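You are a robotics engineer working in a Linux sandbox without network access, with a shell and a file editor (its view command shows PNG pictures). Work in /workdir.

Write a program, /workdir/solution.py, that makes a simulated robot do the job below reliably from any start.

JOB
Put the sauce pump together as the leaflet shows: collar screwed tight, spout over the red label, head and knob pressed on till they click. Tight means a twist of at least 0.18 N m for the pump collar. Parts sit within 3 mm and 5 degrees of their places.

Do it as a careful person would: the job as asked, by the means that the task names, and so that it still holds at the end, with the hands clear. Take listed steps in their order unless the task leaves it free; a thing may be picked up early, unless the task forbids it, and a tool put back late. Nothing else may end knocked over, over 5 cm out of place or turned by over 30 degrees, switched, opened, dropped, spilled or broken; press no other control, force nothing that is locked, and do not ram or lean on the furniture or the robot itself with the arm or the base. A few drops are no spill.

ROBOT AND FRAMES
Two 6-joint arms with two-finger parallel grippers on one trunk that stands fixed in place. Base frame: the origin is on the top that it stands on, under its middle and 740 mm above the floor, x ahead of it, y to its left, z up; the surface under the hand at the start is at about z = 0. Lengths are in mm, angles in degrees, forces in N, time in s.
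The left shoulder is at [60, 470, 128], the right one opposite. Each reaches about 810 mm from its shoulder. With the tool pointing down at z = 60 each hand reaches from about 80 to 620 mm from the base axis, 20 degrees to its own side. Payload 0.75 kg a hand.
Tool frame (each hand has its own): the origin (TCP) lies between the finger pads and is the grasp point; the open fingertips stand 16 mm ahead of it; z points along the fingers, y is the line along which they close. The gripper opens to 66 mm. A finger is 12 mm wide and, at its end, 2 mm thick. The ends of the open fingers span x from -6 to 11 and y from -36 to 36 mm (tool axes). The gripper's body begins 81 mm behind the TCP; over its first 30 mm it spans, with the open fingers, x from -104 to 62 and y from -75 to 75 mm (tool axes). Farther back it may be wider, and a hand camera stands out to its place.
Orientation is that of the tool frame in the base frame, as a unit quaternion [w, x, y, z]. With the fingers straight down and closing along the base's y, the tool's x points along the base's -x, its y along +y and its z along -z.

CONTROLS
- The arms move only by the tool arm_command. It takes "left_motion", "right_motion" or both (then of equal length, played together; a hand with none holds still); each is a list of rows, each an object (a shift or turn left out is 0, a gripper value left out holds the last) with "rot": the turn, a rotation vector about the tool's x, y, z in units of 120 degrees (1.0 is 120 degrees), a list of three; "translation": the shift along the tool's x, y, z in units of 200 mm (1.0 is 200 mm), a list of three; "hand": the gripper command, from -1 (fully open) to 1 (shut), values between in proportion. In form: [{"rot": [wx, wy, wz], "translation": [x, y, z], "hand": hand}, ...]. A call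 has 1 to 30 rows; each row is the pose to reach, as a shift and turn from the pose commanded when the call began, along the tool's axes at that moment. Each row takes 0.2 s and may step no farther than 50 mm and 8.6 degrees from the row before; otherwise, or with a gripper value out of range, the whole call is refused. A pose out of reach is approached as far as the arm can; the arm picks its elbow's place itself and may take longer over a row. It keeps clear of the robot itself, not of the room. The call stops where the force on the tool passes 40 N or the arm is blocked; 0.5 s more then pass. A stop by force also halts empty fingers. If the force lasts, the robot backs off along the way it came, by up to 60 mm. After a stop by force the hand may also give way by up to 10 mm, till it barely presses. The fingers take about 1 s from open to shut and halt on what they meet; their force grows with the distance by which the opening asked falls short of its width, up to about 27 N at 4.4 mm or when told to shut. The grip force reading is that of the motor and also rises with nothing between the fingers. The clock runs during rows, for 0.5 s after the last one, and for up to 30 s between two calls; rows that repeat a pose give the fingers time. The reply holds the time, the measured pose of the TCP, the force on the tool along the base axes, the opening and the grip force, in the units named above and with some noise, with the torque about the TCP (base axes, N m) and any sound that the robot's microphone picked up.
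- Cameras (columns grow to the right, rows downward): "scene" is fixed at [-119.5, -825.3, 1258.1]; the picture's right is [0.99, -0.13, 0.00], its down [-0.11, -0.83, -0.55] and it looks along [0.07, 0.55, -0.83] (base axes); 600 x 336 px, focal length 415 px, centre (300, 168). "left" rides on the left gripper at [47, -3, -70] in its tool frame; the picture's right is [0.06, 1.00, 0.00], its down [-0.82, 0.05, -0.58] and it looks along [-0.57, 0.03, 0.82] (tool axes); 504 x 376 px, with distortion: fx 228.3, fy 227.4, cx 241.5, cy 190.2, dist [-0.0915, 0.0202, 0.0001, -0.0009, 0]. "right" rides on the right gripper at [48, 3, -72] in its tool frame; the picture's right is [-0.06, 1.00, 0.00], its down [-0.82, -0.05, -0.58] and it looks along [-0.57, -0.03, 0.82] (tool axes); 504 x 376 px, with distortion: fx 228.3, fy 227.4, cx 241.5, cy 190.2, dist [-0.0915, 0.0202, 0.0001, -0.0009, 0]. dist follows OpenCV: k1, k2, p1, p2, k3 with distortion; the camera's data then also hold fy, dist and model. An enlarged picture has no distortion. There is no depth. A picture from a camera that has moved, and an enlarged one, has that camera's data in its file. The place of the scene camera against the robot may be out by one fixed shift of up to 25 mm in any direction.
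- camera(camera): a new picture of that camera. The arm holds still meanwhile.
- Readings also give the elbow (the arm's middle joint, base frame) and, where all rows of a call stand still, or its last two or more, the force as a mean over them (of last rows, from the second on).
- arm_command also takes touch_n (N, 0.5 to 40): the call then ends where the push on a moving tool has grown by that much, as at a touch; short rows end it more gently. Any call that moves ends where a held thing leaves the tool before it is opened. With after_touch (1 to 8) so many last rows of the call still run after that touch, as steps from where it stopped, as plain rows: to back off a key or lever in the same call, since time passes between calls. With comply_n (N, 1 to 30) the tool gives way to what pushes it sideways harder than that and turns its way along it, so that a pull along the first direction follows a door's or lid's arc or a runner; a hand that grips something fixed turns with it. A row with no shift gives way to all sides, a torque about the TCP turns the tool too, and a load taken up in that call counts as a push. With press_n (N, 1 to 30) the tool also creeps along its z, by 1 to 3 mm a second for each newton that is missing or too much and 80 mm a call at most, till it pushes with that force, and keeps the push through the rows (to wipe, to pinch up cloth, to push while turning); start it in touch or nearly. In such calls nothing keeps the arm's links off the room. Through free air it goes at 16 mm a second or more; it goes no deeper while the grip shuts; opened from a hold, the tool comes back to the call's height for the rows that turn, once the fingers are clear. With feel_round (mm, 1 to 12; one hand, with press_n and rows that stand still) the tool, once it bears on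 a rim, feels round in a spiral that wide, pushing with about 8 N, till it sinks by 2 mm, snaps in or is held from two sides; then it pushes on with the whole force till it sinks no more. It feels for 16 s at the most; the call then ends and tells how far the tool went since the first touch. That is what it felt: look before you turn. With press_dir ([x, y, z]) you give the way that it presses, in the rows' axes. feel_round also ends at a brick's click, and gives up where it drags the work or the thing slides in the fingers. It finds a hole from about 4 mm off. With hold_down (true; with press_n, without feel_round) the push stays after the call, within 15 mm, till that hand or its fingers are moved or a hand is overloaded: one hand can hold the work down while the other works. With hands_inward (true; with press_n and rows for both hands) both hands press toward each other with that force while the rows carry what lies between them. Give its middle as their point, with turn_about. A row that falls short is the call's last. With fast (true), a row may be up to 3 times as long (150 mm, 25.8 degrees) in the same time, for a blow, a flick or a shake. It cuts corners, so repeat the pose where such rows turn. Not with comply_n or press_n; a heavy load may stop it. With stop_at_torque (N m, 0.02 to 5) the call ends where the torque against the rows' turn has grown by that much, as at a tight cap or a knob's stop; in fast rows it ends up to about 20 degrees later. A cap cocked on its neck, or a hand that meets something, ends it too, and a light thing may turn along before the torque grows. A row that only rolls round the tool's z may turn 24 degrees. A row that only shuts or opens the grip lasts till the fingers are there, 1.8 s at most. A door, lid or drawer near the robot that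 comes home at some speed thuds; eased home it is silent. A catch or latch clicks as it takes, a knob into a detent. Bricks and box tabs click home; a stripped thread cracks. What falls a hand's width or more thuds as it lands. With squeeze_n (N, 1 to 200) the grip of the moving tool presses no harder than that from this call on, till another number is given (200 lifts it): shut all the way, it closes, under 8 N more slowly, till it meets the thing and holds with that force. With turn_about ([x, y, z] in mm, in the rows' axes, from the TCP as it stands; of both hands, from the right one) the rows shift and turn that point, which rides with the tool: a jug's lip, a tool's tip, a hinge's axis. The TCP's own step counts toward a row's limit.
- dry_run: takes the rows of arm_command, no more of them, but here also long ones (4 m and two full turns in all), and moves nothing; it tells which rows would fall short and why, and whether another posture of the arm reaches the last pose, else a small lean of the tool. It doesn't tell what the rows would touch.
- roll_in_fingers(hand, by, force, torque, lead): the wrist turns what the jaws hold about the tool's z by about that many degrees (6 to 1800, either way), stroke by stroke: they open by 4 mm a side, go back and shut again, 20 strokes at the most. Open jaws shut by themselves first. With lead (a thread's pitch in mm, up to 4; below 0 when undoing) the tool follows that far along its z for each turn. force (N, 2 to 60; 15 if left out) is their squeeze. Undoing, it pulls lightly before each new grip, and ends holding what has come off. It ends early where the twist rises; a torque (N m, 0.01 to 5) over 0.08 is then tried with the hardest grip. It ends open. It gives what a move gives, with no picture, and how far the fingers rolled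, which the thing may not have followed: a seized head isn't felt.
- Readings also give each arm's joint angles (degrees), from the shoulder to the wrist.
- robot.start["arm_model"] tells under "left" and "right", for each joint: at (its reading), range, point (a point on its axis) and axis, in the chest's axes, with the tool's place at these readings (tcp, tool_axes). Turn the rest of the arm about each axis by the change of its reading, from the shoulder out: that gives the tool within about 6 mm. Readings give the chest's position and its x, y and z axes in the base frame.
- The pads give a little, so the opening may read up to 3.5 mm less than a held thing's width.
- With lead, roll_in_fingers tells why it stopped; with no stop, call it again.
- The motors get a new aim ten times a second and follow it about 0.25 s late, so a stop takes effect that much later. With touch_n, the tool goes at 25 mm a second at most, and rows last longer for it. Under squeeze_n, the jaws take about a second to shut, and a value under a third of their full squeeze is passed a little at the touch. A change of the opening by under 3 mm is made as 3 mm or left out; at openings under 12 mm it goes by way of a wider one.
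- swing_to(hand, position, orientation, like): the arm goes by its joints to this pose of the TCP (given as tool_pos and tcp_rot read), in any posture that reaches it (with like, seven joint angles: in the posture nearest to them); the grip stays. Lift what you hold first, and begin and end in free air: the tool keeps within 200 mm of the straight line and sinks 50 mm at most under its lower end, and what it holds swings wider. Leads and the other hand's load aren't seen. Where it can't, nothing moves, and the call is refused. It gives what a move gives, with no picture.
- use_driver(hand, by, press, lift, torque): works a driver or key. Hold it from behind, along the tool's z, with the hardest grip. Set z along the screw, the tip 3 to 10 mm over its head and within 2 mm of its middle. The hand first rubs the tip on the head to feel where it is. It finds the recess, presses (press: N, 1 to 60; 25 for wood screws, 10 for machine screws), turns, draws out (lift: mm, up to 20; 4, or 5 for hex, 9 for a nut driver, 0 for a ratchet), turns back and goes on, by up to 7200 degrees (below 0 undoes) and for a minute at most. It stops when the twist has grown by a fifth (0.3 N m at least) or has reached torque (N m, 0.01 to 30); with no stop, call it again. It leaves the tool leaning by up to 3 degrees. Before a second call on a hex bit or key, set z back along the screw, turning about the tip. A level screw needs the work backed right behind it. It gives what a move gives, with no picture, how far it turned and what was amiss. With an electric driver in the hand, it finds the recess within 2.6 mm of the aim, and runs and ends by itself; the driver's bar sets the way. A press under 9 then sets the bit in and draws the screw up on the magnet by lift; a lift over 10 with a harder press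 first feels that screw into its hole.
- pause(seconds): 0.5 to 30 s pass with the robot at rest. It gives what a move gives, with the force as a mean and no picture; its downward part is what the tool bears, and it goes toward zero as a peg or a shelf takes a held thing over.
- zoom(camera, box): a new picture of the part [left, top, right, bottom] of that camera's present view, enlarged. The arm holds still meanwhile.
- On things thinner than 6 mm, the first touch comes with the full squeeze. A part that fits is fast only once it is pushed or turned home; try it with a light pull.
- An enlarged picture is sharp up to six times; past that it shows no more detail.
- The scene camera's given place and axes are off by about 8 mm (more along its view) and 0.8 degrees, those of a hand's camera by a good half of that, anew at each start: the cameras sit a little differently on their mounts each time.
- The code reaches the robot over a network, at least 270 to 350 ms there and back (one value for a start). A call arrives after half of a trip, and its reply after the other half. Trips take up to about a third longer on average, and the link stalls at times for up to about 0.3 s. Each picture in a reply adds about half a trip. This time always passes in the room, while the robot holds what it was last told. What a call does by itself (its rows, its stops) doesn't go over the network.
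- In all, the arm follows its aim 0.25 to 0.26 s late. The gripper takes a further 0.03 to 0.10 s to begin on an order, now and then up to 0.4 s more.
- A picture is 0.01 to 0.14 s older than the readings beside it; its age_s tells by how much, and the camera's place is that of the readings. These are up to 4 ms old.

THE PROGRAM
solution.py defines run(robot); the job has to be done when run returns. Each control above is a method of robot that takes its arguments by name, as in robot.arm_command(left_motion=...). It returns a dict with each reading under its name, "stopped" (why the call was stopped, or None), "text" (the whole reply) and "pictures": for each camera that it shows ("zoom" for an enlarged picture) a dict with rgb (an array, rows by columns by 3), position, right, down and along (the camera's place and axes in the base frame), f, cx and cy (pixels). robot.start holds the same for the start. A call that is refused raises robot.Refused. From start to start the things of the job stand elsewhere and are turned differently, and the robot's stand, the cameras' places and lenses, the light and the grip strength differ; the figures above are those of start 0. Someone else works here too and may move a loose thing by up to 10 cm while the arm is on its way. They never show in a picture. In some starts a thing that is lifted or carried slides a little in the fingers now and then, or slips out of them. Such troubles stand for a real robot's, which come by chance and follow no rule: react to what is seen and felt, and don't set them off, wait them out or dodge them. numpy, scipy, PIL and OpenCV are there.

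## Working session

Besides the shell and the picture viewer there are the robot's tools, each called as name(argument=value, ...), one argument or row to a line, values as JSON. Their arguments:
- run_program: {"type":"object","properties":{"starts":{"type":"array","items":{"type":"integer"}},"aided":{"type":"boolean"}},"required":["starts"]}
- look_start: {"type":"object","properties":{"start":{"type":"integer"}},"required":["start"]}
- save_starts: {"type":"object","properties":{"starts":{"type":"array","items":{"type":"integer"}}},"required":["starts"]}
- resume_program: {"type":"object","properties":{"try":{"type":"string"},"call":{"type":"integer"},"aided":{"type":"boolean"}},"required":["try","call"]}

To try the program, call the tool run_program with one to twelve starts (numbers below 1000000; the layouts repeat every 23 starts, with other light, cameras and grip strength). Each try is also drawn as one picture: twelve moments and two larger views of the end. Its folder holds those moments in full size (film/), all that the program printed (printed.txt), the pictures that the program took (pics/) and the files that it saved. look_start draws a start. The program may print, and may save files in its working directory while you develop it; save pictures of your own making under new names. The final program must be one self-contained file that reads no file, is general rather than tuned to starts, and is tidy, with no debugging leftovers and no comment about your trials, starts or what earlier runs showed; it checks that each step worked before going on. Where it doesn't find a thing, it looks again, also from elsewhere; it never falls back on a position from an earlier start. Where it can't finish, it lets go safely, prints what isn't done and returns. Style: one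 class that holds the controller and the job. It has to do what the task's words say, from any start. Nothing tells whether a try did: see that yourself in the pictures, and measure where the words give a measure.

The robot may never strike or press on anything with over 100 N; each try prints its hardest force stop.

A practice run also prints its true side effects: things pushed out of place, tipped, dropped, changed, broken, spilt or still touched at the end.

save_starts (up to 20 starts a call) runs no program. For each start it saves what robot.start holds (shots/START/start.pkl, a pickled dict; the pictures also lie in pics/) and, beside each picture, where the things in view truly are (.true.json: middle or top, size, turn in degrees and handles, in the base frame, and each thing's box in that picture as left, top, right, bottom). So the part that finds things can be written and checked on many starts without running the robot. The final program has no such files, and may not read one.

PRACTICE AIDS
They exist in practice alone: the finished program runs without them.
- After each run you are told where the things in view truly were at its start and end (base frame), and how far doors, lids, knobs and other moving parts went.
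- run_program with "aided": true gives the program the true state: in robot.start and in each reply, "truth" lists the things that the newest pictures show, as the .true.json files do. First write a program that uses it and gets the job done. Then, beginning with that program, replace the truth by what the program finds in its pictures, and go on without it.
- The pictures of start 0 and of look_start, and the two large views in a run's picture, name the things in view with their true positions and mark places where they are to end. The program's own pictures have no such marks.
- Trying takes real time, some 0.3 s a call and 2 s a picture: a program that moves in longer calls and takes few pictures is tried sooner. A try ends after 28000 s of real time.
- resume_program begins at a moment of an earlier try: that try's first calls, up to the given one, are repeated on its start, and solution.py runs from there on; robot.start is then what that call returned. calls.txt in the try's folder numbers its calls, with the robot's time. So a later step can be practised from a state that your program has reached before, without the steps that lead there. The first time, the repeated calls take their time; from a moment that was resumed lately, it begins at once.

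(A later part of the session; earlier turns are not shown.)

```bash
cd /workdir; cat src/d_vision.py src/e_arm.py
```

```text
# ---------------------------------------------------------------- pictures

BINS = 8


def make_view(picture, pose):
    """A picture without distortion, taken from that pose (x right, y down, z along)."""
    rgb, f, cx, cy = picture['rgb'], picture['f'], picture['cx'], picture['cy']
    if 'dist' in picture:
        lens = np.array([[f, 0, cx], [0, picture['fy'], cy], [0, 0, 1]])
        rgb = cv2.undistort(rgb, lens, np.array(picture['dist']), None,
                            np.array([[f, 0, cx], [0, f, cy], [0, 0, 1]]))
    smooth = cv2.GaussianBlur(rgb.astype(np.float32), (0, 0), 1.0)
    slopes = np.dstack([cv2.Scharr(smooth, -1, 1, 0), cv2.Scharr(smooth, -1, 0, 1)]) / 32
    steepness = norm(slopes, axis=2)
    return SimpleNamespace(rgb=rgb, pose=pose, f=f, centre=np.array([cx, cy]) - 0.5, slopes=slopes,
                           size=np.array(rgb.shape[1::-1]), maps={}, screens=[], steepness=steepness,
                           grain=max(0.5, np.percentile(steepness, 40)))


def project(view, points):
    local = apply(inv(view.pose), points)
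    return view.centre + view.f * local[..., :2] / np.maximum(local[..., 2:], 1)


def in_frame(view, pixels, margin=3):
    return ((pixels > margin) & (pixels < view.size - 1 - margin)).all(-1)


def sight(view, pixels):
    """The directions in which these pixels look."""
    flat = (np.asarray(pixels, float) - view.centre) / view.f
    return np.concatenate([flat, np.ones_like(flat[..., :1])], -1) @ view.pose[:3, :3].T


def on_level(view, pixels, height):
    rays = sight(view, pixels)
    return view.pose[:3, 3] + rays * (height - view.pose[2, 3]) / rays[..., 2:]


def sample(image, pixels):
    pixels = pixels.astype(np.float32)
    return cv2.remap(image, pixels[..., 0], pixels[..., 1], cv2.INTER_LINEAR,
                     borderMode=cv2.BORDER_REPLICATE)


def edge_strength(view, slopes, normals):
    """From 0 to 1: how clearly these colour slopes show an edge with these normals."""
    across = slopes[..., :3] * normals[..., :1] + slopes[..., 3:] * normals[..., 1:]
    across = np.einsum('...i,...i', across, across)
    whole = np.einsum('...i,...i', slopes, slopes) + 1e-6
    return across / (across + np.float32(2.5 * view.grain) ** 2) * (across / whole) ** 3, across


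def edge_maps(view, reach):
    """For each of some directions, how near a pixel lies to such an edge."""
    if 0 not in view.maps:
        angles = np.arange(BINS) * np.pi / BINS
        normals = np.c_[np.cos(angles), np.sin(angles)].astype(np.float32)
        view.maps[0] = [edge_strength(view, view.slopes, n)[0] for n in normals]
    if reach < 0 and reach not in view.maps:
        view.maps[reach] = np.array([cv2.blur(m, (-reach, -reach)) for m in view.maps[0]])
    if reach not in view.maps:
        patch = np.ones((reach | 1, reach | 1), np.uint8)
        view.maps[reach] = np.array([cv2.blur(cv2.dilate(cv2.blur(m, (3, 3)), patch), patch.shape)
                                     for m in view.maps[0]])
    return view.maps[reach]


def edges_seen(view, shape, T, pitch=5):
    """The edge points of a shape at pose T that the view shows, about pitch pixels apart."""
    eye = view.pose[:3, 3]
    spacing = pitch * norm(T[:3, 3] - eye) / view.f
    rows = np.vstack([piece_edges(piece, apply(inv(T), eye), spacing) for piece in shape])
    points = apply(T, rows[:, :3])
    keep = in_frame(view, project(view, points)) & ((points - eye) @ view.pose[:3, 2] > 10)
    for other, pose in [(shape, T)] + view.screens:
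        for piece in other:
            keep[keep] = ~hidden(piece, apply(inv(pose), points[keep]), apply(inv(pose), eye))
    rows, points = rows[keep], points[keep]
    pixels = project(view, points)
    along = project(view, points + 0.05 * rows[:, 3:6] @ T[:3, :3].T) - pixels
    along /= norm(along, axis=1, keepdims=True) + 1e-12
    moves = [np.tile(axis, (len(points), 1)) for axis in np.eye(3)]
    moves += [np.radians(np.cross(axis, points - T[:3, 3])) for axis in np.eye(3)]
    motion = np.stack([(project(view, points + 0.01 * m) - pixels) * 100 for m in moves], -1)
    return SimpleNamespace(pixels=pixels, along=along, normals=along[:, ::-1] * [1, -1],
                           weights=rows[:, 6], motion=motion, points=points)


def draw_from(edges, count, rng):
    """Some of the edge points, drawn by their weights, with their shares and the bins of their directions."""
    sizes = np.abs(edges.weights)
    pick = np.searchsorted(np.cumsum(sizes), (rng.permutation(count) + 0.5) * sizes.sum() / count)
    signs = np.sign(edges.weights[pick])
    bins = np.round(np.arctan2(*edges.normals[pick].T[::-1]) * BINS / np.pi).astype(int) % BINS
    return pick, signs / max(1, (signs > 0).sum()), bins


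def search_pose(view, shape, T, spread):
    """The pose near T whose edges lie best on the picture's; spread's columns are likely steps."""
    edges = edges_seen(view, shape, T)
    if len(edges.pixels) < 12:
        return T
    rng = np.random.default_rng(0)
    pick, weights, bins = draw_from(edges, 160, rng)
    pixels = edges.pixels[pick]
    motion = (edges.motion[pick] @ spread).reshape(2 * len(pick), -1)
    _, sizes, ways = np.linalg.svd(motion / np.sqrt(len(pick)), full_matrices=False)
    motion = (motion @ ways.T).astype(np.float32)
    reach = 2
    while np.prod(np.maximum(1, 3 * sizes / reach)) > 5000:
        reach *= 2
    guesses = rng.normal(size=(5000, len(sizes))) * 1.2
    for reach in [reach >> k for k in range(reach.bit_length())] + [1]:
        at = pixels + 0.5 + (guesses.astype(np.float32) @ motion.T).reshape(len(guesses), -1, 2)
        at = np.clip(at, 0, view.size - 1).astype(np.int32)
        scores = edge_maps(view, reach)[bins, at[..., 1], at[..., 0]] @ weights
        best = guesses[np.argsort(0.008 * (guesses ** 2).sum(1) - scores)[:80]]
        scatter = np.minimum(0.6, 0.4 * reach / (sizes + 1e-6))
        guesses = np.vstack([best, np.repeat(best, 25, 0) + rng.normal(size=(2000, len(sizes))) * scatter])
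    return nudged(T, spread @ ways.T @ guesses[0])


def match_edges(view, edges, reach):
    """How far off, in pixels, the picture shows each edge point, and how clearly."""
    steps = np.arange(-2 * reach - 1, 2 * reach + 2) / 2
    across = edges.pixels[:, None] + steps[:, None] * edges.normals[:, None]
    spots = [across + k * edges.along[:, None] for k in (-2, 0, 2)]
    slopes = np.dstack([sum(sample(part, s) for s in spots) / 3
                        for part in (view.slopes[..., :3].copy(), view.slopes[..., 3:].copy())])
    strength, power = edge_strength(view, slopes, edges.normals[:, None])
    size = np.sqrt(power)
    peak = (size[:, 1:-1] >= size[:, :-2]) & (size[:, 1:-1] > size[:, 2:])
    worth = peak * strength[:, 1:-1] * size[:, 1:-1] ** 0.3 * np.exp(-(steps[1:-1] / reach) ** 2)
    row, k = np.arange(len(size)), worth.argmax(1) + 1
    left, middle, right = size[row, k - 1], size[row, k], size[row, k + 1]
    fine = np.clip((right - left) / np.maximum(2 * (2 * middle - left - right), 1e-6), -0.5, 0.5)
    return steps[k] + fine / 2, strength[row, k] * (worth.max(1) > 0)


def refine_pose(views, shape, T, spread, guess=None, reaches=(4, 3, 2, 2)):
    """Pulls the shape's edges on to those of the views. T and spread tell what was known before.

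    The fit holds the pose, the share of the edges that was seen, and the pose's covariance."""
    pose = T if guess is None else guess
    state = np.linalg.lstsq(spread, gap_between(T, pose), rcond=None)[0]
    fit = SimpleNamespace(pose=pose, seen=0.0, count=0, cover=spread @ spread.T)
    for reach in reaches:
        found = [(edges, *match_edges(view, edges, reach)) for view in views
                 for edges in [edges_seen(view, shape, fit.pose)] if len(edges.pixels)]
        if sum(len(offs) for _, offs, _ in found) < 12:
            return fit
        slope = np.vstack([np.einsum('ni,nij->nj', e.normals, e.motion) for e, _, _ in found]) @ spread
        weights = np.concatenate([e.weights for e, _, _ in found])
        offs, clear = (np.concatenate([f[k] for f in found]) for k in (1, 2))
        step = np.zeros(len(state))
        for scale in (reach, reach / 2, reach / 3, reach / 3):
            trust = np.maximum(weights, 0) * clear / (1 + ((offs - slope @ step) / scale) ** 2) ** 2 / 4
            normal = slope.T @ (slope * trust[:, None]) + np.eye(len(state))
            step = np.linalg.solve(normal, slope.T @ (trust * offs) - state)
        state = state + step
        near = np.exp(-((offs - slope @ step) / 1.5) ** 2)
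        fit = SimpleNamespace(pose=nudged(fit.pose, spread @ step), count=len(offs),
                              seen=clear * near @ weights / max(1, weights[weights > 0].sum()),
                              cover=spread @ inv(normal) @ spread.T)
    return fit


def fit_pose(view, shape, T, spread):
    return refine_pose([view], shape, T, spread, search_pose(view, shape, T, spread))


def spread_of(shifts, turns, lever=(0, 0, 0)):
    """Independent likely steps along and about the base axes, of a point that far from the pivot."""
    sizes = np.r_[np.broadcast_to(shifts, 3), np.broadcast_to(turns, 3)]
    steps = np.eye(6)
    steps[:3, 3:] = np.radians(np.cross(np.eye(3), lever)).T
    return (steps * sizes)[:, sizes > 0]


def spread_in(frame, shifts, turns, T):
    """Likely steps of a part at T along the axes of a frame, and about them."""
    return np.kron(np.eye(2), frame[:3, :3]) @ spread_of(shifts, turns, apply(inv(frame), T[:3, 3]))


def colours_of(view):
    """The colour class of each pixel."""
    if 'colours' not in view.maps:
        r, g, b = cv2.split(cv2.blur(view.rgb, (3, 3)).astype(np.float32) + 6)
        tests = {BLUE: (b > 1.55 * r) & (b > 1.2 * g), RED: (r > 1.8 * g) & (r > 1.8 * b),
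                 YELLOW: (g > 1.7 * b) & (r > 1.7 * b), BLACK: r + g + b < 280}
        view.maps['colours'] = np.select(list(tests.values()), list(tests), PALE).astype(np.uint8)
    return view.maps['colours']


def cells_of(view, points):
    """Rows and columns of the pixels that show these points, or of the nearest at the border."""
    at = np.clip(project(view, points) + 0.5, 0, view.size - 1).astype(np.int32)
    return at[..., 1], at[..., 0]


def explain(view, clouds, grain):
    """Marks the outlines of these clouds of points as known, and maps how far a pixel is from any edge.

    grain is the size of a pixel on the table."""
    known = np.zeros(view.size[::-1], np.uint8)
    for points in clouds:
        ahead = points[(points - view.pose[:3, 3]) @ view.pose[:3, 2] > 20]
        if len(ahead) > 2:
            cv2.fillConvexPoly(known, cv2.convexHull(np.round(project(view, ahead)).astype(np.int32)), 1)
    view.unknown = cv2.dilate(known, np.ones((5, 5), np.uint8)) == 0
    busy = cv2.medianBlur(((view.steepness > 4 * view.grain) & view.unknown).astype(np.uint8), 3)
    view.calm = cv2.distanceTransform(1 - busy, cv2.DIST_L2, 3) * grain


def colour_match(view, part, points):
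    """From 0 to 1: whether enough of these points on a part (last axis but one) have its colours."""
    right = np.isin(np.arange(PALE + 1), part.colours)
    return np.minimum(1, right[colours_of(view)[cells_of(view, points)]].mean(-1) / part.share)


def inner_points(part, T, edges):
    return 0.8 * edges.points + 0.2 * apply(T, part.middle)


def scan(view, part, T, offsets, step, twist):
    """The score and pose with which a part shows best, shifted from T by about one of the offsets.

    The offsets lie step apart; the part may also be turned by up to twist about the vertical.
    Edges that belong to known things count less, and so do those where edges are everywhere."""
    edges = edges_seen(view, part.shape, T)
    if len(edges.pixels) < 12 or not len(offsets):
        return 0, T
    rng = np.random.default_rng(0)
    pick, weights, bins = draw_from(edges, 96, rng)
    middle = apply(T, part.middle)
    points, inner = edges.points[pick], inner_points(part, T, edges)[pick]
    swirl = np.radians(np.cross(Z, points - middle))
    reach = int(1.2 * step * view.f / norm(middle - view.pose[:3, 3]))
    moves = np.c_[offsets, np.zeros(len(offsets))]
    for count, reach, keep, copies, scatter in ((24, reach, 200, 1, 0), (96, reach, 12, 50, 0.6),
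                                                (96, 2, 6, 40, 0.2), (96, 1, 1, 1, 0)):
        shifts = moves[:, None, :3] + moves[:, None, 3:] * swirl[:count]
        cells = cells_of(view, points[:count] + shifts)
        shown = edge_maps(view, reach)[(bins[:count], *cells)] - edge_maps(view, -21)[(bins[:count], *cells)]
        scores = (shown * (0.5 + 0.5 * view.unknown[cells])) @ np.maximum(weights[:count], -1.0 * (reach < 3))
        scores *= colour_match(view, part, inner[:count] + shifts)
        moves = np.repeat(moves[np.argsort(-scores)[:keep]], copies, 0)
        moves += rng.normal(size=moves.shape) * [step, step, 0, twist] * scatter
    return scores.max(), nudged(T, np.r_[moves[0, :3], 0, 0, moves[0, 3]], middle)

# ---------------------------------------------------------------- the arm

UPPER_ARM, FOREARM, WRIST = np.array([59.55, 0, 300]), 300.0, 200.0
LOWEST = np.array([-172, -100, 8, -172, 12, -172])
HIGHEST = np.array([172, 67, 170, 172, 122, 172])
FINGERS_DOWN = np.diag([-1.0, 1, -1, 1])
OPENING = 66.0
PAD = np.array([3.5, 0, 9])
# How far each joint's aim must lead it: by friction, by friction per N m and by give per N m.
FRICTION = np.array([0.30, 0.26, 0.26, 0.10, 0.12, 0.27])
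LOAD_FRICTION = np.array([0, 0.062, 0.062, 0.05, 0.05, 0])
GIVE = np.array([0, 0.2, 0.18, 0.7, 0.7, 0.7])
# The likely size of the arm's errors: joint zeros, bending per N m, its foot and its tool.
ARM_ERRORS = np.r_[2, 1, 1, 4, 3, 3, 0, 0.08, 0.1, 0.5, 0.5, 0, [1.5] * 3, [0.2] * 3, [2] * 3, [1] * 3]


def small_pose(step):
    return shift(step[:3]) @ turn(step[3:])


def link_poses(arm, q):
    """The poses of waist, upper arm, forearm, its roll, wrist and tool at joint angles q."""
    links = [(arm.shoulder, Z * arm.side), (0 * Z, Y), (UPPER_ARM, Y),
             (Z * FOREARM, Z * arm.side), (0 * Z, Y), (Z * WRIST, Z * arm.side)]
    return list(itertools.accumulate((small_pose(np.r_[offset, axis * angle])
                                      for (offset, axis), angle in zip(links, q)), np.matmul))


def joints_for(arm, T):
    """The joint angles, elbow up, that put the tool at T. An arm too short ends up stretched."""
    wrist = apply(T, -Z * WRIST) - arm.shoulder
    upper, crank = norm(UPPER_ARM), np.degrees(np.arctan2(UPPER_ARM[0], UPPER_ARM[2]))
    bend = np.arccos(np.clip((wrist @ wrist - upper ** 2 - FOREARM ** 2) / (2 * upper * FOREARM), -1, 1))
    rise = np.arctan2(norm(wrist[:2]), wrist[2]) - np.arctan2(FOREARM * np.sin(bend),
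                                                              upper + FOREARM * np.cos(bend))
    waist, rise, bend = heading(wrist), np.degrees(rise), np.degrees(bend)
    M = inv(turn(Z * waist) @ turn(Y * (rise + bend))) @ T
    roll, pitch, spin = heading(M[:2, 2]), angle_between(Z, M[:3, 2]), heading([-M[2, 0], M[2, 1]])
    return np.array([arm.side * waist, rise - crank, bend + crank, arm.side * roll, pitch, arm.side * spin])


def joint_loads(arm, q):
    """The torque of the arm's weight on each joint, in N m."""
    links = link_poses(arm, q)
    weights = [(1, 7.8, apply(links[1], UPPER_ARM / 2)), (2, 6.9, apply(links[2], Z * FOREARM / 2)),
               (5, 6.9, apply(links[5], [-15, 0, -110]))]
    axes = [links[k][:3, 1] if k in (1, 2, 4) else links[k][:3, 2] * arm.side for k in range(6)]
    moments = [sum(weight * (middle - links[k][:3, 3]) for link, weight, middle in weights if link >= k)
               for k in range(6)]
    return np.array([m[0] * a[1] - m[1] * a[0] for m, a in zip(moments, axes)]) / 1000


def friction_at(arm, q):
    return FRICTION + LOAD_FRICTION * np.abs(joint_loads(arm, q))


def true_pose(arm, q, errors):
    """Where the tool truly is when the joints read q."""
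    tool = link_poses(arm, q + errors[:6] + errors[6:12] * joint_loads(arm, q))[-1]
    return nudged(tool, errors[12:18], arm.shoulder) @ small_pose(errors[18:])


def readings_for(arm, T):
    """What the joints read when the tool is truly at T."""
    flange = nudged(T @ inv(small_pose(arm.errors[18:])), -arm.errors[12:18], arm.shoulder)
    q = joints_for(arm, flange) - arm.errors[:6]
    return q - arm.errors[6:12] * joint_loads(arm, q)


def joint_margin(q):
    """The degrees left to the nearest end of a joint's useful range; a straight elbow counts."""
    return min((q - LOWEST).min(), (HIGHEST - q).min(), q[2] - 24)


def tool_pose(point, facing, lean=0, roll=0):
    """The tool at a point, its fingers leaning from straight down toward the heading it faces."""
    return shift(point) @ turn(Z * facing) @ turn(-Y * lean) @ FINGERS_DOWN @ turn(Z * roll)


@functools.lru_cache(maxsize=None)
def grip_pose(azimuth, lean, height, shallow):
    """The tool's pose, in a part's axes, with its pads on the part's axis at a height."""
    return tool_pose(Z * height, azimuth, lean) @ shift(-PAD - Z * shallow)


def finger_corners(side, gap):
    tip = itertools.product((-1.3, 8.7), (0, 1.9), [16])
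    root = itertools.product((-23.5, 20.3), (6.2, 30.3), [-45])
    return np.array([(x, side * (y + gap / 2), z) for x, y, z in (*tip, *root)])


def fingers(gap):
    return [block(finger_corners(side, gap)) for side in (-1, 1)]


@functools.lru_cache
def hand_balls(gap):
    """Rows of middle and radius of balls, in tool axes, that together stand for the hand."""
    balls = [(52, 0, -76, 17), (-78, 0, -112, 31), (-45, 0, -120, 20)]
    balls += [(0, 0, z, 38) for z in (-130, -165, -200)]
    balls += [(x, y, -98, 17) for x in (-9, 9) for y in range(-60, 61, 20)]
    for side in (-1, 1):
        tip, root = np.split(finger_corners(side, gap), 2)
        for share in (0, 0.07, 0.15, 0.27, 0.42, 0.6, 0.8):
            ring = tip + share * (root - tip)
            balls += [(*p, 0) for p in (*ring, *(ring[:2] + ring[2:]) / 2)]
        balls += [(x, side * (gap / 2 + 16), z, 13) for x in (-12, 12) for z in (-48, -70)]
    return np.array(balls, float)


def arm_balls(arm, q):
    links = link_poses(arm, q)
    fore = [(*apply(links[2], Z * FOREARM * share), 34) for share in np.linspace(0, 0.88, 7)]
    upper = [(*apply(links[1], UPPER_ARM * share), 34) for share in (0.5, 0.75)]
    return np.array(fore + upper)


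def moved_balls(T, balls):
    return np.c_[apply(T, balls[:, :3]), balls[:, 3]]


def apart(balls, others):
    return (cdist(balls[:, :3], others[:, :3]) - balls[:, 3:] - others[:, 3]).min()


def distances(points, obstacles, enough):
    """How far each point is from the nearest of the (shape, pose) obstacles, up to enough."""
    least = np.array(np.broadcast_to(enough, len(points)), float)
    for shape, T in obstacles:
        local = apply(inv(T), points)
        for piece in shape:
            near = norm(local - piece.middle, axis=1) - piece.radius < least
            if near.any():
                least[near] = np.minimum(least[near], distance_to(piece, local[near]))
    return least


def clearance(balls, obstacles, enough):
    """The least distance from the balls to the table top and the obstacles, up to enough."""
    points, radii = balls[:, :3], balls[:, 3]
    return (distances(points, obstacles, np.minimum(points[:, 2], enough + radii)) - radii).min()
```

```bash
cd /workdir; cat src/m_motion.py
```

```text
# ---------------------------------------------------------------- the controller and the job

HANDS = ('left', 'right')
TILE = 220
TILES = [np.array([x, y, 0.0]) for x in range(-220, 500, TILE) for y in range(-440, 500, TILE) if -760 < x - y < 760 and y - x < 500]
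SCENE_ERRORS = np.r_[[15] * 3, [0.8] * 3]
LOG = open('log.txt', 'w', buffering=1)
HOME = np.array([0.0, -19, 91, 0, 109, 0])
HOVER = 55
SURE, FOUND, CERTAIN = 0.33, 0.42, 0.58
SEARCH_ORDER = ('knob', 'ring', 'collar', 'lid', 'cylinder', 'head', 'piston', 'spring', 'ball')
PITCH = 3.0
SINKING = ('cylinder', 'spring', 'piston')
SPOUT = np.array([0, -48, 20.5])
LEANS = (0, 15, -15, 30, -30, 45, -45, 60, -60, 75, -75, 90, -90)


class Trouble(Exception):
    """A step has not worked; lost names a thing whose place is no longer known."""

    def __init__(self, what, lost=None):
        super().__init__(what)
        self.lost = lost


def other(hand):
    return HANDS[hand == 'left']


def camera_pose(picture):
    T = shift(picture['position'])
    axes = np.array([picture['right'], picture['down'], picture['along']]).T
    T[:3, :3] = Rotation.from_matrix(axes).as_matrix()
    return T


def read_pose(reply, hand):
    T = shift(reply[hand + '_tool_pos'])
    T[:3, :3] = Rotation.from_quat(np.roll(reply[hand + '_tcp_rot'], -1)).as_matrix()
    return T


class PumpJob:
    def __init__(self, robot):
        self.robot = robot
        start = robot.start
        self.lenses = {name: start['pictures'][name] for name in (*HANDS, 'scene')}
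        self.scene_error = np.zeros(6)
        self.arms = {}
        for hand in HANDS:
            model = start['arm_model'][hand]
            mount = inv(read_pose(start, hand)) @ camera_pose(self.lenses[hand])
            self.arms[hand] = SimpleNamespace(
                side=np.sign(model['axis'][0][2]), errors=np.zeros(len(ARM_ERRORS)), aim=None,
                shoulder=np.round(np.add(model['point'][1], start['chest position'])),
                given_mount=mount, mount=mount, held=None, hold=None)
        self.places = {}
        self.mounted = []
        self.last_seen = {}
        self.clicks = 0
        self.take_in(start)

    # ------------------------------------------------------------ moving

    def take_in(self, reply):
        self.reply = reply
        self.clicks += bool(re.search('heard:.*(snap|click)', reply.get('text', '')))
        for hand, arm in self.arms.items():
            arm.q = joints_for(arm, read_pose(reply, hand))
            arm.gap = reply[hand + '_finger_gap']
        return reply

    def tool(self, hand):
        arm = self.arms[hand]
        return true_pose(arm, arm.q, arm.errors)

    def command(self, hand, rows, **options):
        return self.take_in(self.robot.arm_command(**{hand + '_motion': rows}, **options))

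    def aim_for(self, hand, q, lead):
        """The pose to command so that the soft, rubbing joints stand at q."""
        arm = self.arms[hand]
        return link_poses(arm, q - GIVE * joint_loads(arm, q) + lead)[-1]

    def play(self, hand, aims, touching=False, **options):
        """Commands these poses, one a row. Tells whether nothing stopped the arm.

        Rows count from the pose last commanded, which in free air is best told from where the arm is."""
        arm = self.arms[hand]
        if not touching or arm.aim is None:
            arm.aim = self.aim_for(hand, arm.q, 0)
        for first in range(0, len(aims), 30):
            steps = inv(arm.aim) @ aims[first:first + 30]
            rows = [{'translation': (s[:3, 3] / 200).tolist(), 'rot': (rotvec_of(s) / 120).tolist()} for s in steps]
            arm.aim = arm.aim @ steps[-1]
            if self.command(hand, rows, **options)['stopped']:
                print('stopped', self.reply['stopped'], file=LOG)
                arm.aim = None
                return False
        return True

    def follow(self, hand, path, **options):
        """Moves along a path of joint angles; each joint's aim leads it by its friction till the end."""
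        arm = self.arms[hand]
        lead, last, aims = np.zeros(6), arm.q, []
        for q in path:
            moving = np.abs(q - last) > 0.03
            lead = np.where(moving, np.sign(q - last) * friction_at(arm, q), lead)
            last = np.where(moving, q, last)
            aims.append(self.aim_for(hand, q, lead))
        return self.play(hand, aims + aims[-1:] * 2 + [self.aim_for(hand, path[-1], 0)], **options)

    def joint_path(self, hand, a, b, pace=38):
        """Joint angles from a to b, so close that each is a row's step from the last."""
        arm = self.arms[hand]
        tools = [link_poses(arm, a + (b - a) * share)[-1] for share in np.linspace(0, 1, 9)]
        steps = np.array([gap_between(*pair) for pair in zip(tools, tools[1:])])
        count = int(8 * max(norm(steps[:, :3], axis=1).max() / pace, norm(steps[:, 3:], axis=1).max() / 6.5)) + 1
        return [a + (b - a) * (k + 1) / count for k in range(count)]

    def line_path(self, hand, A, B, pace):
        step = gap_between(A, B)
        count = int(max(norm(step[:3]) / pace, norm(step[3:]) / min(pace / 2, 6.5))) + 1
        return [readings_for(self.arms[hand], blend(A, B, (k + 1) / count)) for k in range(count)]

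    def glide(self, hand, T, pace=10, **options):
        """Moves the tool straight to T, by pace mm a row."""
        return self.follow(hand, self.line_path(hand, self.tool(hand), T, pace), **options)

    def settle(self, hand, T, **options):
        """Shakes the friction out of the joints, so that the tool comes to rest at T."""
        arm = self.arms[hand]
        q = readings_for(arm, T)
        band = friction_at(arm, q) * [1, 1, -1, 1, 1, 1]
        swings = np.repeat(np.linspace(1.5, 0.5, 10) * (-1) ** np.arange(10), 2)
        return self.play(hand, [self.aim_for(hand, q, band * s) for s in (*swings, 0)], **options)

    def note(self, *args):
        pass

    def note2(self, *args):
        pass

    def set_gap(self, hand, gap, **options):
        self.command(hand, [{'hand': 1 - 2 * min(gap, OPENING) / OPENING}], **options)

    def poses(self):
        """Where all the known things are, whether they stand or are held."""
        return {**self.places, **{arm.held: self.tool(hand) @ arm.hold for hand, arm in self.arms.items() if arm.held}}

    def obstacles(self, *but):
        return [(FIXTURES, np.eye(4))] + [(PARTS[name].shape, T) for name, T in self.places.items() if name not in but]

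    def room(self, hand, q, obstacles, gap=None, load=None, enough=30):
        """The clearance of an arm at joint angles q, with a load of points in its tool's axes."""
        arm, second = self.arms[hand], self.arms[other(hand)]
        T = true_pose(arm, q, arm.errors)
        balls = moved_balls(T, hand_balls(arm.gap if gap is None else gap))
        if load is not None:
            balls = np.vstack([balls, np.c_[apply(T, load), np.zeros(len(load))]])
        own = arm_balls(arm, q)
        others = np.vstack([arm_balls(second, second.q),
                            moved_balls(self.tool(other(hand)), hand_balls(second.gap))])
        whole = np.vstack([balls, own])
        return min(clearance(whole, obstacles, enough), apart(whole, others), apart(balls, own[-2:]))

    def load(self, hand):
        arm = self.arms[hand]
        return apply(arm.hold, PARTS[arm.held].hull) if arm.held else None

    def travel(self, hand, goal):
        """Takes an arm through free air to these joint angles."""
        start, obstacles, load = self.arms[hand].q, self.obstacles(), self.load(hand)
        ends = start, goal
        raised = [np.maximum(q - [0, 22, 0, 0, 0, 0], LOWEST) for q in ends]
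        folded = [np.r_[q[0], HOME[1:5], q[5]] for q in ends]
        needs = [self.room(hand, q, obstacles, load=load, enough=45) for q in ends]
        options = []
        for vias in ([], raised[:1], raised[1:], raised, [raised[0], *folded, raised[1]]):
            stops = [start, *vias, goal]
            path = [q for a, b in zip(stops, stops[1:]) for q in self.joint_path(hand, a, b)]
            wanted = [min(45, needs[0] + 6 * (k + 1), needs[1] + 6 * (len(path) - 1 - k)) for k in range(len(path))]
            spare = min(self.room(hand, q, obstacles, load=load, enough=45) - 0.75 * w for q, w in zip(path, wanted))
            options.append((spare, path))
            if spare >= 0:
                break
        spare, path = max(options, key=lambda option: option[0])
        if spare < -20:
            raise Trouble(f'the {hand} arm has no free way')
        if not self.follow(hand, path):
            raise Trouble(f'the {hand} arm was stopped on its way')

    def rest(self, hand):
        if np.abs(self.arms[hand].q - HOME).max() > 5:
            self.travel(hand, HOME)

    def go(self, hand, T):
        self.rest(other(hand))
        self.travel(hand, readings_for(self.arms[hand], T))

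    def slide(self, hand, T, pace=10, **options):
        if not self.glide(hand, T, pace, **options):
            raise Trouble(f'the {hand} hand was stopped')

    def steer(self, hand, T, within=0.9):
        """Brings the tool to rest at T, as nearly as some tries allow."""
        for _ in range(6):
            if norm(gap_between(self.tool(hand), T)[:3] * [1, 1, 0.4]) < within:
                return
            self.settle(hand, T)

    def swivel(self, hand, axis, T, angle, **options):
        """Takes the tool by an angle round the upright through a point, so that it ends at T."""
        count = int(abs(angle) / 6.5) + 1
        path = [nudged(T, np.r_[0, 0, 0, 0, 0, angle * ((k + 1) / count - 1)], axis) for k in range(count)]
        return self.follow(hand, [readings_for(self.arms[hand], P) for P in path], **options)

    def back_off(self, hand, gap):
        self.set_gap(hand, gap)
        self.slide(hand, self.tool(hand) @ shift(-40 * Z))
```

```bash
cd /workdir; cat src/n_looking.py
```

```text
    # ------------------------------------------------------------ looking

    def eye(self, camera, given, errors=None):
        """Where a camera truly is whose picture gives this pose for it."""
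        if camera == 'scene':
            return nudged(given, self.scene_error if errors is None else errors)
        arm = self.arms[camera]
        q = joints_for(arm, given @ inv(arm.given_mount))
        return true_pose(arm, q, arm.errors if errors is None else errors) @ arm.mount

    def view_of(self, camera, picture):
        view = make_view(picture, self.eye(camera, camera_pose(picture)))
        view.camera, view.given = camera, camera_pose(picture)
        if camera in HANDS:
            view.tool = view.pose @ inv(self.arms[camera].mount)
            view.screens = [(fingers(self.arms[camera].gap), view.tool)]
        return view

    def look(self, camera, points=None, margin=15):
        """A view from a camera: the whole, or enlarged round these points if it can show them."""
        if points is None:
            return self.view_of(camera, self.robot.camera(camera=camera)['pictures'][camera])
        lens = self.lenses[camera]
        pose = self.eye(camera, camera_pose(lens)) if camera == 'scene' else self.tool(camera) @ self.arms[camera].mount
        local = apply(inv(pose), points)
        flat = local[:, :2] / np.maximum(local[:, 2:], 10)
        square = np.minimum((flat ** 2).sum(1, keepdims=True), 2)
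        flat = flat * np.polyval([*lens.get('dist', [0, 0])[1::-1], 1], square)
        size = np.array(lens['rgb'].shape[1::-1])
        half = lens['f'] * (np.ptp(flat, axis=0) / 2 + margin / max(local[:, 2].min(), 10))
        half = size * np.clip((half / size).max(), 1 / 12, 1 / 2)
        middle = lens['f'] * (flat.min(0) + flat.max(0)) / 2 + [lens['cx'], lens['cy']]
        middle = np.clip(middle, half, size - half)
        box = np.r_[middle - half, middle + half].tolist()
        return self.view_of(camera, self.robot.zoom(camera=camera, box=box)['pictures']['zoom'])

    def vantage(self, hand, point, distance, facing, lean, roll=0):
        """The tool's pose that has the point this far from its camera, clear of the fingers."""
        ahead = self.arms[hand].mount[:3, 3] + distance * apply(turn(-20 * Y), Z)
        return tool_pose(point, facing, lean, roll) @ shift(-ahead)

    def screens(self, *but):
        return [(PARTS[name].shape, T) for name, T in self.poses().items() if name not in ('mat', *but)]

    def examine(self, camera, name, T, spread, wide=None):
        """Fits a part, thought to be near T, to an enlarged picture; farther off only if that is clearly better."""
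        thing = PARTS[name]
        view = self.look(camera, apply(T, thing.hull), 10 + 2 * norm(spread[0]))
        view.screens = view.screens + self.screens(name) + [(ROBOT[:2], np.eye(4))]
        fits = []
        for phase, (steps, handicap) in itertools.product(
                thing.phases, ((spread, 0), (3 * spread if wide is None else wide, 0.06))):
            fit = fit_pose(view, thing.shape, T @ turn(Z * phase), steps)
            edges = edges_seen(view, thing.shape, fit.pose)
            fit.view, fit.pose, fit.score = view, fit.pose @ turn(-Z * phase), fit.seen - handicap
            fit.belief = len(edges.points) > 30 and fit.score * colour_match(view, thing, inner_points(thing, fit.pose, edges))
            fits.append(fit)
        fit = max(fits, key=lambda fit: fit.score)
        self.note(name, fit, T)
        return fit

    def examine_loose(self, camera, name, T, doubt):
        """Examines a part that rests about so far from T: level, or else propped on something."""
        middle = shift(apply(T, PARTS[name].middle))
        tilts = 0.4, 0.4, doubt * (name != 'ball')
        return self.examine(camera, name, T, spread_in(middle, [doubt, doubt, 0.8], tilts, T),
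                            spread_in(middle, [2 * doubt, 2 * doubt, 3], np.multiply(tilts, [15, 15, 2]), T))

    def shown(self, hand, tool, name, axes=2):
        """How well, along its worst of so many base axes, a hand's camera would place a part from there."""
        arm, lens = self.arms[hand], self.lenses[hand]
        screens = [(fingers(arm.gap), tool), (ROBOT[:2], np.eye(4))] + self.screens(name, arm.held)
        if arm.held:
            screens.append((PARTS[arm.held].shape, tool @ arm.hold))
        view = SimpleNamespace(pose=tool @ arm.mount, f=lens['f'], centre=np.array([lens['cx'], lens['cy']]),
                               size=np.array(lens['rgb'].shape[1::-1]), screens=screens)
        edges = edges_seen(view, PARTS[name].shape, self.places[name])
        slopes = np.einsum('ni,nij->nj', edges.normals, edges.motion)[:, :axes]
        return abs(np.linalg.eigvalsh(slopes.T * np.maximum(edges.weights, 0) @ slopes)[0]) ** 0.25

    def stand_off(self, point, distance, worth, leans=(-20, 0, 20, 40)):
        """Takes the hand that is best for it to look at a point; worth rates a hand and its pose."""
        options = []
        for hand, lean, facing in itertools.product(HANDS, leans, range(0, 360, 30)):
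            T = self.vantage(hand, point, distance, facing, lean)
            ease = self.ease(hand, [T])
            if ease > 0.3 and self.free(hand, T, self.obstacles(), OPENING, 25) == 1:
                way = np.abs(readings_for(self.arms[hand], T) - self.arms[hand].q) @ [1, 1, 1, 0.3, 0.3, 0.3]
                options.append((worth(hand, T) * ease ** 0.2 / (1 + way / 600), hand, T))
        if not options:
            return self.stand_off(point, distance + 60, worth) if distance < 400 else None
        _, hand, T = max(options, key=lambda option: option[0])
        self.go(hand, T)
        self.set_gap(hand, OPENING)
        return hand

    def look_closely(self, name, axes=2, leans=(-20, 0, 20, 40)):
        """Takes a hand to where its camera shows a part well."""
        thing = PARTS[name]
        point = apply(self.places[name], thing.middle)
        point[2] = max(point[2], PARTS['cylinder'].entry) if name in self.mounted and name != 'lid' else point[2]
        hand = self.stand_off(point, 135 + thing.radius, lambda hand, T: self.shown(hand, T, name, axes), leans)
        if not hand:
            raise Trouble(f'no hand can look at the {name}')
        return hand

    # ------------------------------------------------------------ finding the parts

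    def floor(self, points):
        """The height of the table, board or lid under these points."""
        heights = np.zeros(len(points))
        for name in {'board', 'mat', 'lid'} & {*BASES, *self.mounted} & {*self.places}:
            top = PARTS[name].shape[0]
            under = within(top, apply(inv(self.places[name]), points) * [1, 1, 0] + Z * (top.low + 1))
            heights[under] = np.maximum(heights[under], self.places[name][2, 3] + top.profile[:, 1].max())
        return heights

    def known_bodies(self, view, but):
        """Clouds of points for the robot and all that is known to stand on the table and boards."""
        clouds = [apply(T, piece.points) for shape, T in [(ROBOT, np.eye(4)), *self.screens(but)]
                  for piece in shape if piece is not MAT]
        star = np.vstack([np.eye(3), -np.eye(3)])
        for hand, arm in self.arms.items():
            links = arm_balls(arm, arm.q)
            for balls in (links[:-2], links[-2:], moved_balls(self.tool(hand), hand_balls(arm.gap)))[:2 + (hand != view.camera)]:
                clouds.append((balls[:, None, :3] + balls[:, None, 3:] * star).reshape(-1, 3))
        return clouds

    def sift(self, view, name, middle, half):
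        """The best guess, with its score, for each way that a part may rest in a square of the table."""
        thing = PARTS[name]
        grain = norm(middle - view.pose[:3, 3]) / view.f
        explain(view, self.known_bodies(view, name), grain)
        guesses = []
        for k, rest in enumerate(thing.rests):
            period = 360 if k else thing.period
            step = max(2.5 * grain, thing.radius / (9 if period else 20))
            steps = np.arange(-half, half + step, step)
            spots = middle + np.array(np.meshgrid(steps, steps, 0)).reshape(3, -1).T
            spots[:, 2] = self.floor(spots) * (name not in BASES)
            centres = spots + apply(rest, thing.middle)
            free = on_table(spots) & in_frame(view, project(view, centres))
            free &= (view.calm[cells_of(view, centres)] < 0.5 * thing.radius + 4) | (spots[:, 2] > BOARD)
            free[free] = distances(centres[free], self.obstacles(name), 6) > 5
            if free.any():
                yaws = np.linspace(0, period, int(np.radians(period) * thing.radius / 2 / step) + 1, endpoint=False)
                guesses.append(max((scan(view, thing, shift(middle) @ turn(Z * yaw) @ rest, spots[free] - middle,
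                                         step, period / len(yaws) / 2) for yaw in yaws), key=lambda guess: guess[0]))
        return guesses

    def confirm(self, name, T):
        """Whether a hand's camera shows the part near T. If so, its place is noted."""
        self.places[name] = T
        try:
            fit = self.examine_loose(self.look_closely(name, leans=(0, 20, 40)), name, T, 4)
        finally:
            del self.places[name]
        if fit.belief > FOUND:
            self.places[name] = fit.pose
        return name in self.places

    def pick_out(self, camera, name, guesses):
        """Fits of the best guesses at a part that are worth a closer look, best first."""
        fits = []
        for score, T in sorted(guesses, key=lambda guess: -guess[0])[:6]:
            if score > 0.08 and not any(fit.belief > CERTAIN for fit in fits):
                fits.append(self.examine_loose(camera, name, T, 3))
        return sorted((fit for fit in fits if fit.belief > 0.28), key=lambda fit: -fit.belief)[:3]

    def tile_view(self, camera, middle):
        corners = np.array(list(itertools.product((-TILE / 2, TILE / 2), (-TILE / 2, TILE / 2), (0, 100))))
        return self.look(camera, middle + corners, 30)

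    def find_from_afar(self, names, tiles):
        """Looks for parts with the scene camera, and with a hand's where that leaves a doubt."""
        for hand in HANDS:
            self.rest(hand)
        views = [self.tile_view('scene', middle) for middle in tiles]
        doubtful = {}
        for name in names:
            guesses = [guess for view, middle in zip(views, tiles) for guess in self.sift(view, name, middle, TILE / 2)]
            doubtful[name] = self.pick_out('scene', name, guesses)
            if doubtful[name] and doubtful[name][0].belief > CERTAIN:
                self.places[name] = doubtful.pop(name)[0].pose
        for name, fits in doubtful.items():
            any(self.confirm(name, fit.pose) for fit in fits)

    def find_from_above(self, names, middle, facing):
        """Looks for parts in a square of the table with a hand's camera, facing about that way."""
        hand = self.stand_off(middle, 340, lambda hand, T: 2 + T[:3, 2] @ -Z + T[:3, 0] @ apply(turn(Z * facing), -X))
        if hand:
            view = self.tile_view(hand, middle)
            found = {name: self.pick_out(hand, name, self.sift(view, name, middle, TILE / 2)) for name in names}
            for name, fits in found.items():
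                any(self.confirm(name, fit.pose) for fit in fits if fit.belief > SURE)

    def find(self, names, near=np.array([150.0, 50, 0]), rounds=2):
        """Looks all over the table for these parts, first near a point."""
        def missing():
            return [name for name in SEARCH_ORDER if name in names and name not in self.places]

        tiles = sorted(TILES, key=lambda middle: norm(middle - near))
        self.find_from_afar(missing(), tiles)
        for facing in (180, 0)[:rounds]:
            for middle in (near * [1, 1, 0], *tiles):
                if missing() and on_table(middle):
                    self.find_from_above(missing(), middle, facing)

    def find_label(self, views):
        """Turns the crock's axes so that its red label is on the side of -y."""
        spots = np.array([(x, -56.5, z) for x in range(-30, 31, 6) for z in range(30, 95, 6)], float)
        for attempt in range(3):
            sides = [self.places['crock'] @ turn(Z * yaw) for yaw in (0, 180)]
            reds = [max([0] + [np.mean(in_frame(view, project(view, apply(T, spots)))
                                       * (colours_of(view)[cells_of(view, apply(T, spots))] == RED))
                               for view in views if unit(apply(inv(T), view.pose[:3, 3]) - spots[0])[1] < -0.15])
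                    for T in sides]
            print('label', np.round(reds, 2), file=LOG)
            if max(reds) > 0.15 + 2 * min(reds):
                self.places['crock'] = sides[np.argmax(reds)]
                return
            T = sides[attempt % 2]
            hand = self.stand_off(apply(T, spots.mean(0)), 250, lambda hand, P: 1 + P[:3, 2] @ T[:3, 1])
            views = views + [self.look(hand or 'scene')]
        raise Trouble('the red label is not to be seen')

    # ------------------------------------------------------------ calibration

    def find_bases(self):
        """Finds the two boards and the crock in the scene camera's pictures."""
        view = self.look('scene')
        self.sightings = []
        for name in BASES:
            guesses = [guess for middle in TILES for guess in self.sift(view, name, middle, TILE / 2)
                       if all(norm((guess[1] - T)[:2, 3]) > 120 for T in self.places.values())]
            fits = [self.examine('scene', name, T, spread_of(9, [1, 1, 4]))
                    for _, T in sorted(guesses, key=lambda guess: -guess[0])[:3]]
            fit = max(fits, key=lambda fit: fit.belief)
            print(name, np.round([g[0] for g in sorted(guesses, key=lambda guess: -guess[0])[:4]], 2), np.round([f.belief for f in fits], 2), file=LOG)
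            self.sightings.append((fit.view, name, fit))
            foot = on_level(fit.view, project(fit.view, fit.pose[:3, 3]), 0)
            self.places[name] = shift(foot) @ turn(Z * heading(fit.pose[:3, 0]))

    def survey_postures(self, hand, count=8):
        """Postures, as unlike as may be, from which the hand's camera sees the boards or the crock."""
        arm, rng, options = self.arms[hand], np.random.default_rng(0), []
        obstacles = self.obstacles()
        for name in BASES * 150:
            point = self.places[name][:3, 3]
            facing, lean, roll = rng.uniform([-70, -20, -150], [70, 40, 150])
            T = self.vantage(hand, point, rng.uniform(300, 430), heading(point - arm.shoulder) + facing, lean, roll)
            q = joints_for(arm, T)
            if (joint_margin(q) > 8 and 190 < T[2, 3] < 350 and -5 < q[0] * arm.side * np.sign(-arm.shoulder[1]) < 150
                    and self.room(hand, q, obstacles, enough=60) > 55):
                options.append(q)
        chosen = options[:1]
        scaled = np.array(options) / np.std(options, axis=0)
        while len(chosen) < count:
            chosen.append(options[cdist(scaled, chosen / np.std(options, axis=0)).min(1).argmax()])
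        return sorted(chosen, key=lambda q: q[5])

    def adjust(self, sightings):
        """Finds the errors of the arms and the scene camera that best agree with these sightings."""
        sizes = np.r_[ARM_ERRORS, ARM_ERRORS, SCENE_ERRORS, [50, 50, 5] * len(BASES)]
        views = {id(view): view for view, _, _ in sightings}
        terms = []
        for view, name, fit in sightings:
            shake = spread_of(0.3, 0.07, fit.pose[:3, 3] - view.pose[:3, 3]) * (1 if view.camera in HANDS else 0.3)
            terms.append((id(view), name, inv(view.pose) @ fit.pose,
                          inv(np.linalg.cholesky(fit.cover + shake @ shake.T))))

        def unpack(p):
            *errors, moves = np.split(p * sizes, np.cumsum([len(ARM_ERRORS)] * 2 + [6]))
            return (dict(zip((*HANDS, 'scene'), errors)),
                    {name: nudged(self.places[name], np.array([x, y, 0, 0, 0, yaw]))
                     for name, (x, y, yaw) in zip(BASES, moves.reshape(-1, 3))})

        @functools.lru_cache(maxsize=500)
        def eye(key, errors):
            return self.eye(views[key].camera, views[key].given, np.array(errors))

        def misfits(p):
            errors, places = unpack(p)
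            return np.concatenate([p] + [
                weigh @ gap_between(eye(key, tuple(errors[views[key].camera])) @ local, places[name])
                for key, name, local, weigh in terms])

        p = np.zeros(len(sizes))
        for scale in (30, 2):
            r = least_squares(misfits, p, loss='cauchy', f_scale=scale, max_nfev=6); p = r.x
        print('adjust', np.round(norm(r.fun[len(p):].reshape(-1, 6), axis=1), 1), '\n', np.round(p, 1), file=LOG)
        errors, places = unpack(p)
        self.scene_error = errors['scene']
        for hand, arm in self.arms.items():
            arm.errors = errors[hand]
        self.places.update(places)

    def calibrate(self):
        """Learns where the cameras truly sit and how far the arms are from their readings."""
        for hand, arm in self.arms.items():
            view = self.look(hand)
            view.pose, view.screens = arm.mount, []
            arm.mount = inv(fit_pose(view, fingers(arm.gap), np.eye(4), spread_of(5, 0.5)).pose) @ arm.mount
            self.travel(hand, HOME)
        self.find_bases()
        views = []
        for hand in HANDS:
            for q in self.survey_postures(hand):
                self.travel(hand, q)
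                views.append(self.look(hand))
            self.travel(hand, HOME)
        for shifts, turns in ((14, 3.5), (3, 0.7)):
            sightings = list(self.sightings)
            for view in views:
                view.pose = self.eye(view.camera, view.given)
                sightings += self.sight_bases(view, shifts, turns)
            self.adjust(sightings)
        return views + [self.look('scene', apply(self.places['crock'], PARTS['crock'].hull))]

    def sight_bases(self, view, shifts, turns):
        """Fits the boards and the crock to a hand's view: first all as one, then each by itself."""
        eye, arm = view.pose[:3, 3], self.arms[view.camera]
        screens = [(fingers(arm.gap), view.pose @ inv(arm.mount)), (FIXTURES[:2], np.eye(4))]
        view.screens = screens
        T = shift(on_level(view, view.centre, 0))
        near = [name for name in BASES if norm(self.places[name][:3, 3] - eye) < 650]
        if not near:
            return []
        whole = [piece for name in near for piece in placed(PARTS[name].shape, inv(T) @ self.places[name])]
        spread = spread_of(shifts, turns, T[:3, 3] - eye)
        guess = search_pose(view, whole, search_pose(view, whole, T, spread), spread * 0.3)
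        moved = refine_pose([view], whole, T, spread * 5, guess, (4, 4, 3, 3)).pose @ inv(T)
        sightings = []
        for name in near:
            view.screens = screens + [(PARTS[n].shape, moved @ self.places[n]) for n in near if n != name]
            fit = refine_pose([view], PARTS[name].shape, moved @ self.places[name], spread_of(15, 5), reaches=(3, 2, 2))
            if fit.seen > 0.4 and fit.count > 40:
                sightings.append((view, name, fit))
        print(view.camera, [(n, round(float(f.seen), 2), f.count) for _, n, f in sightings], file=LOG)
        view.maps.clear()
        return sightings
```

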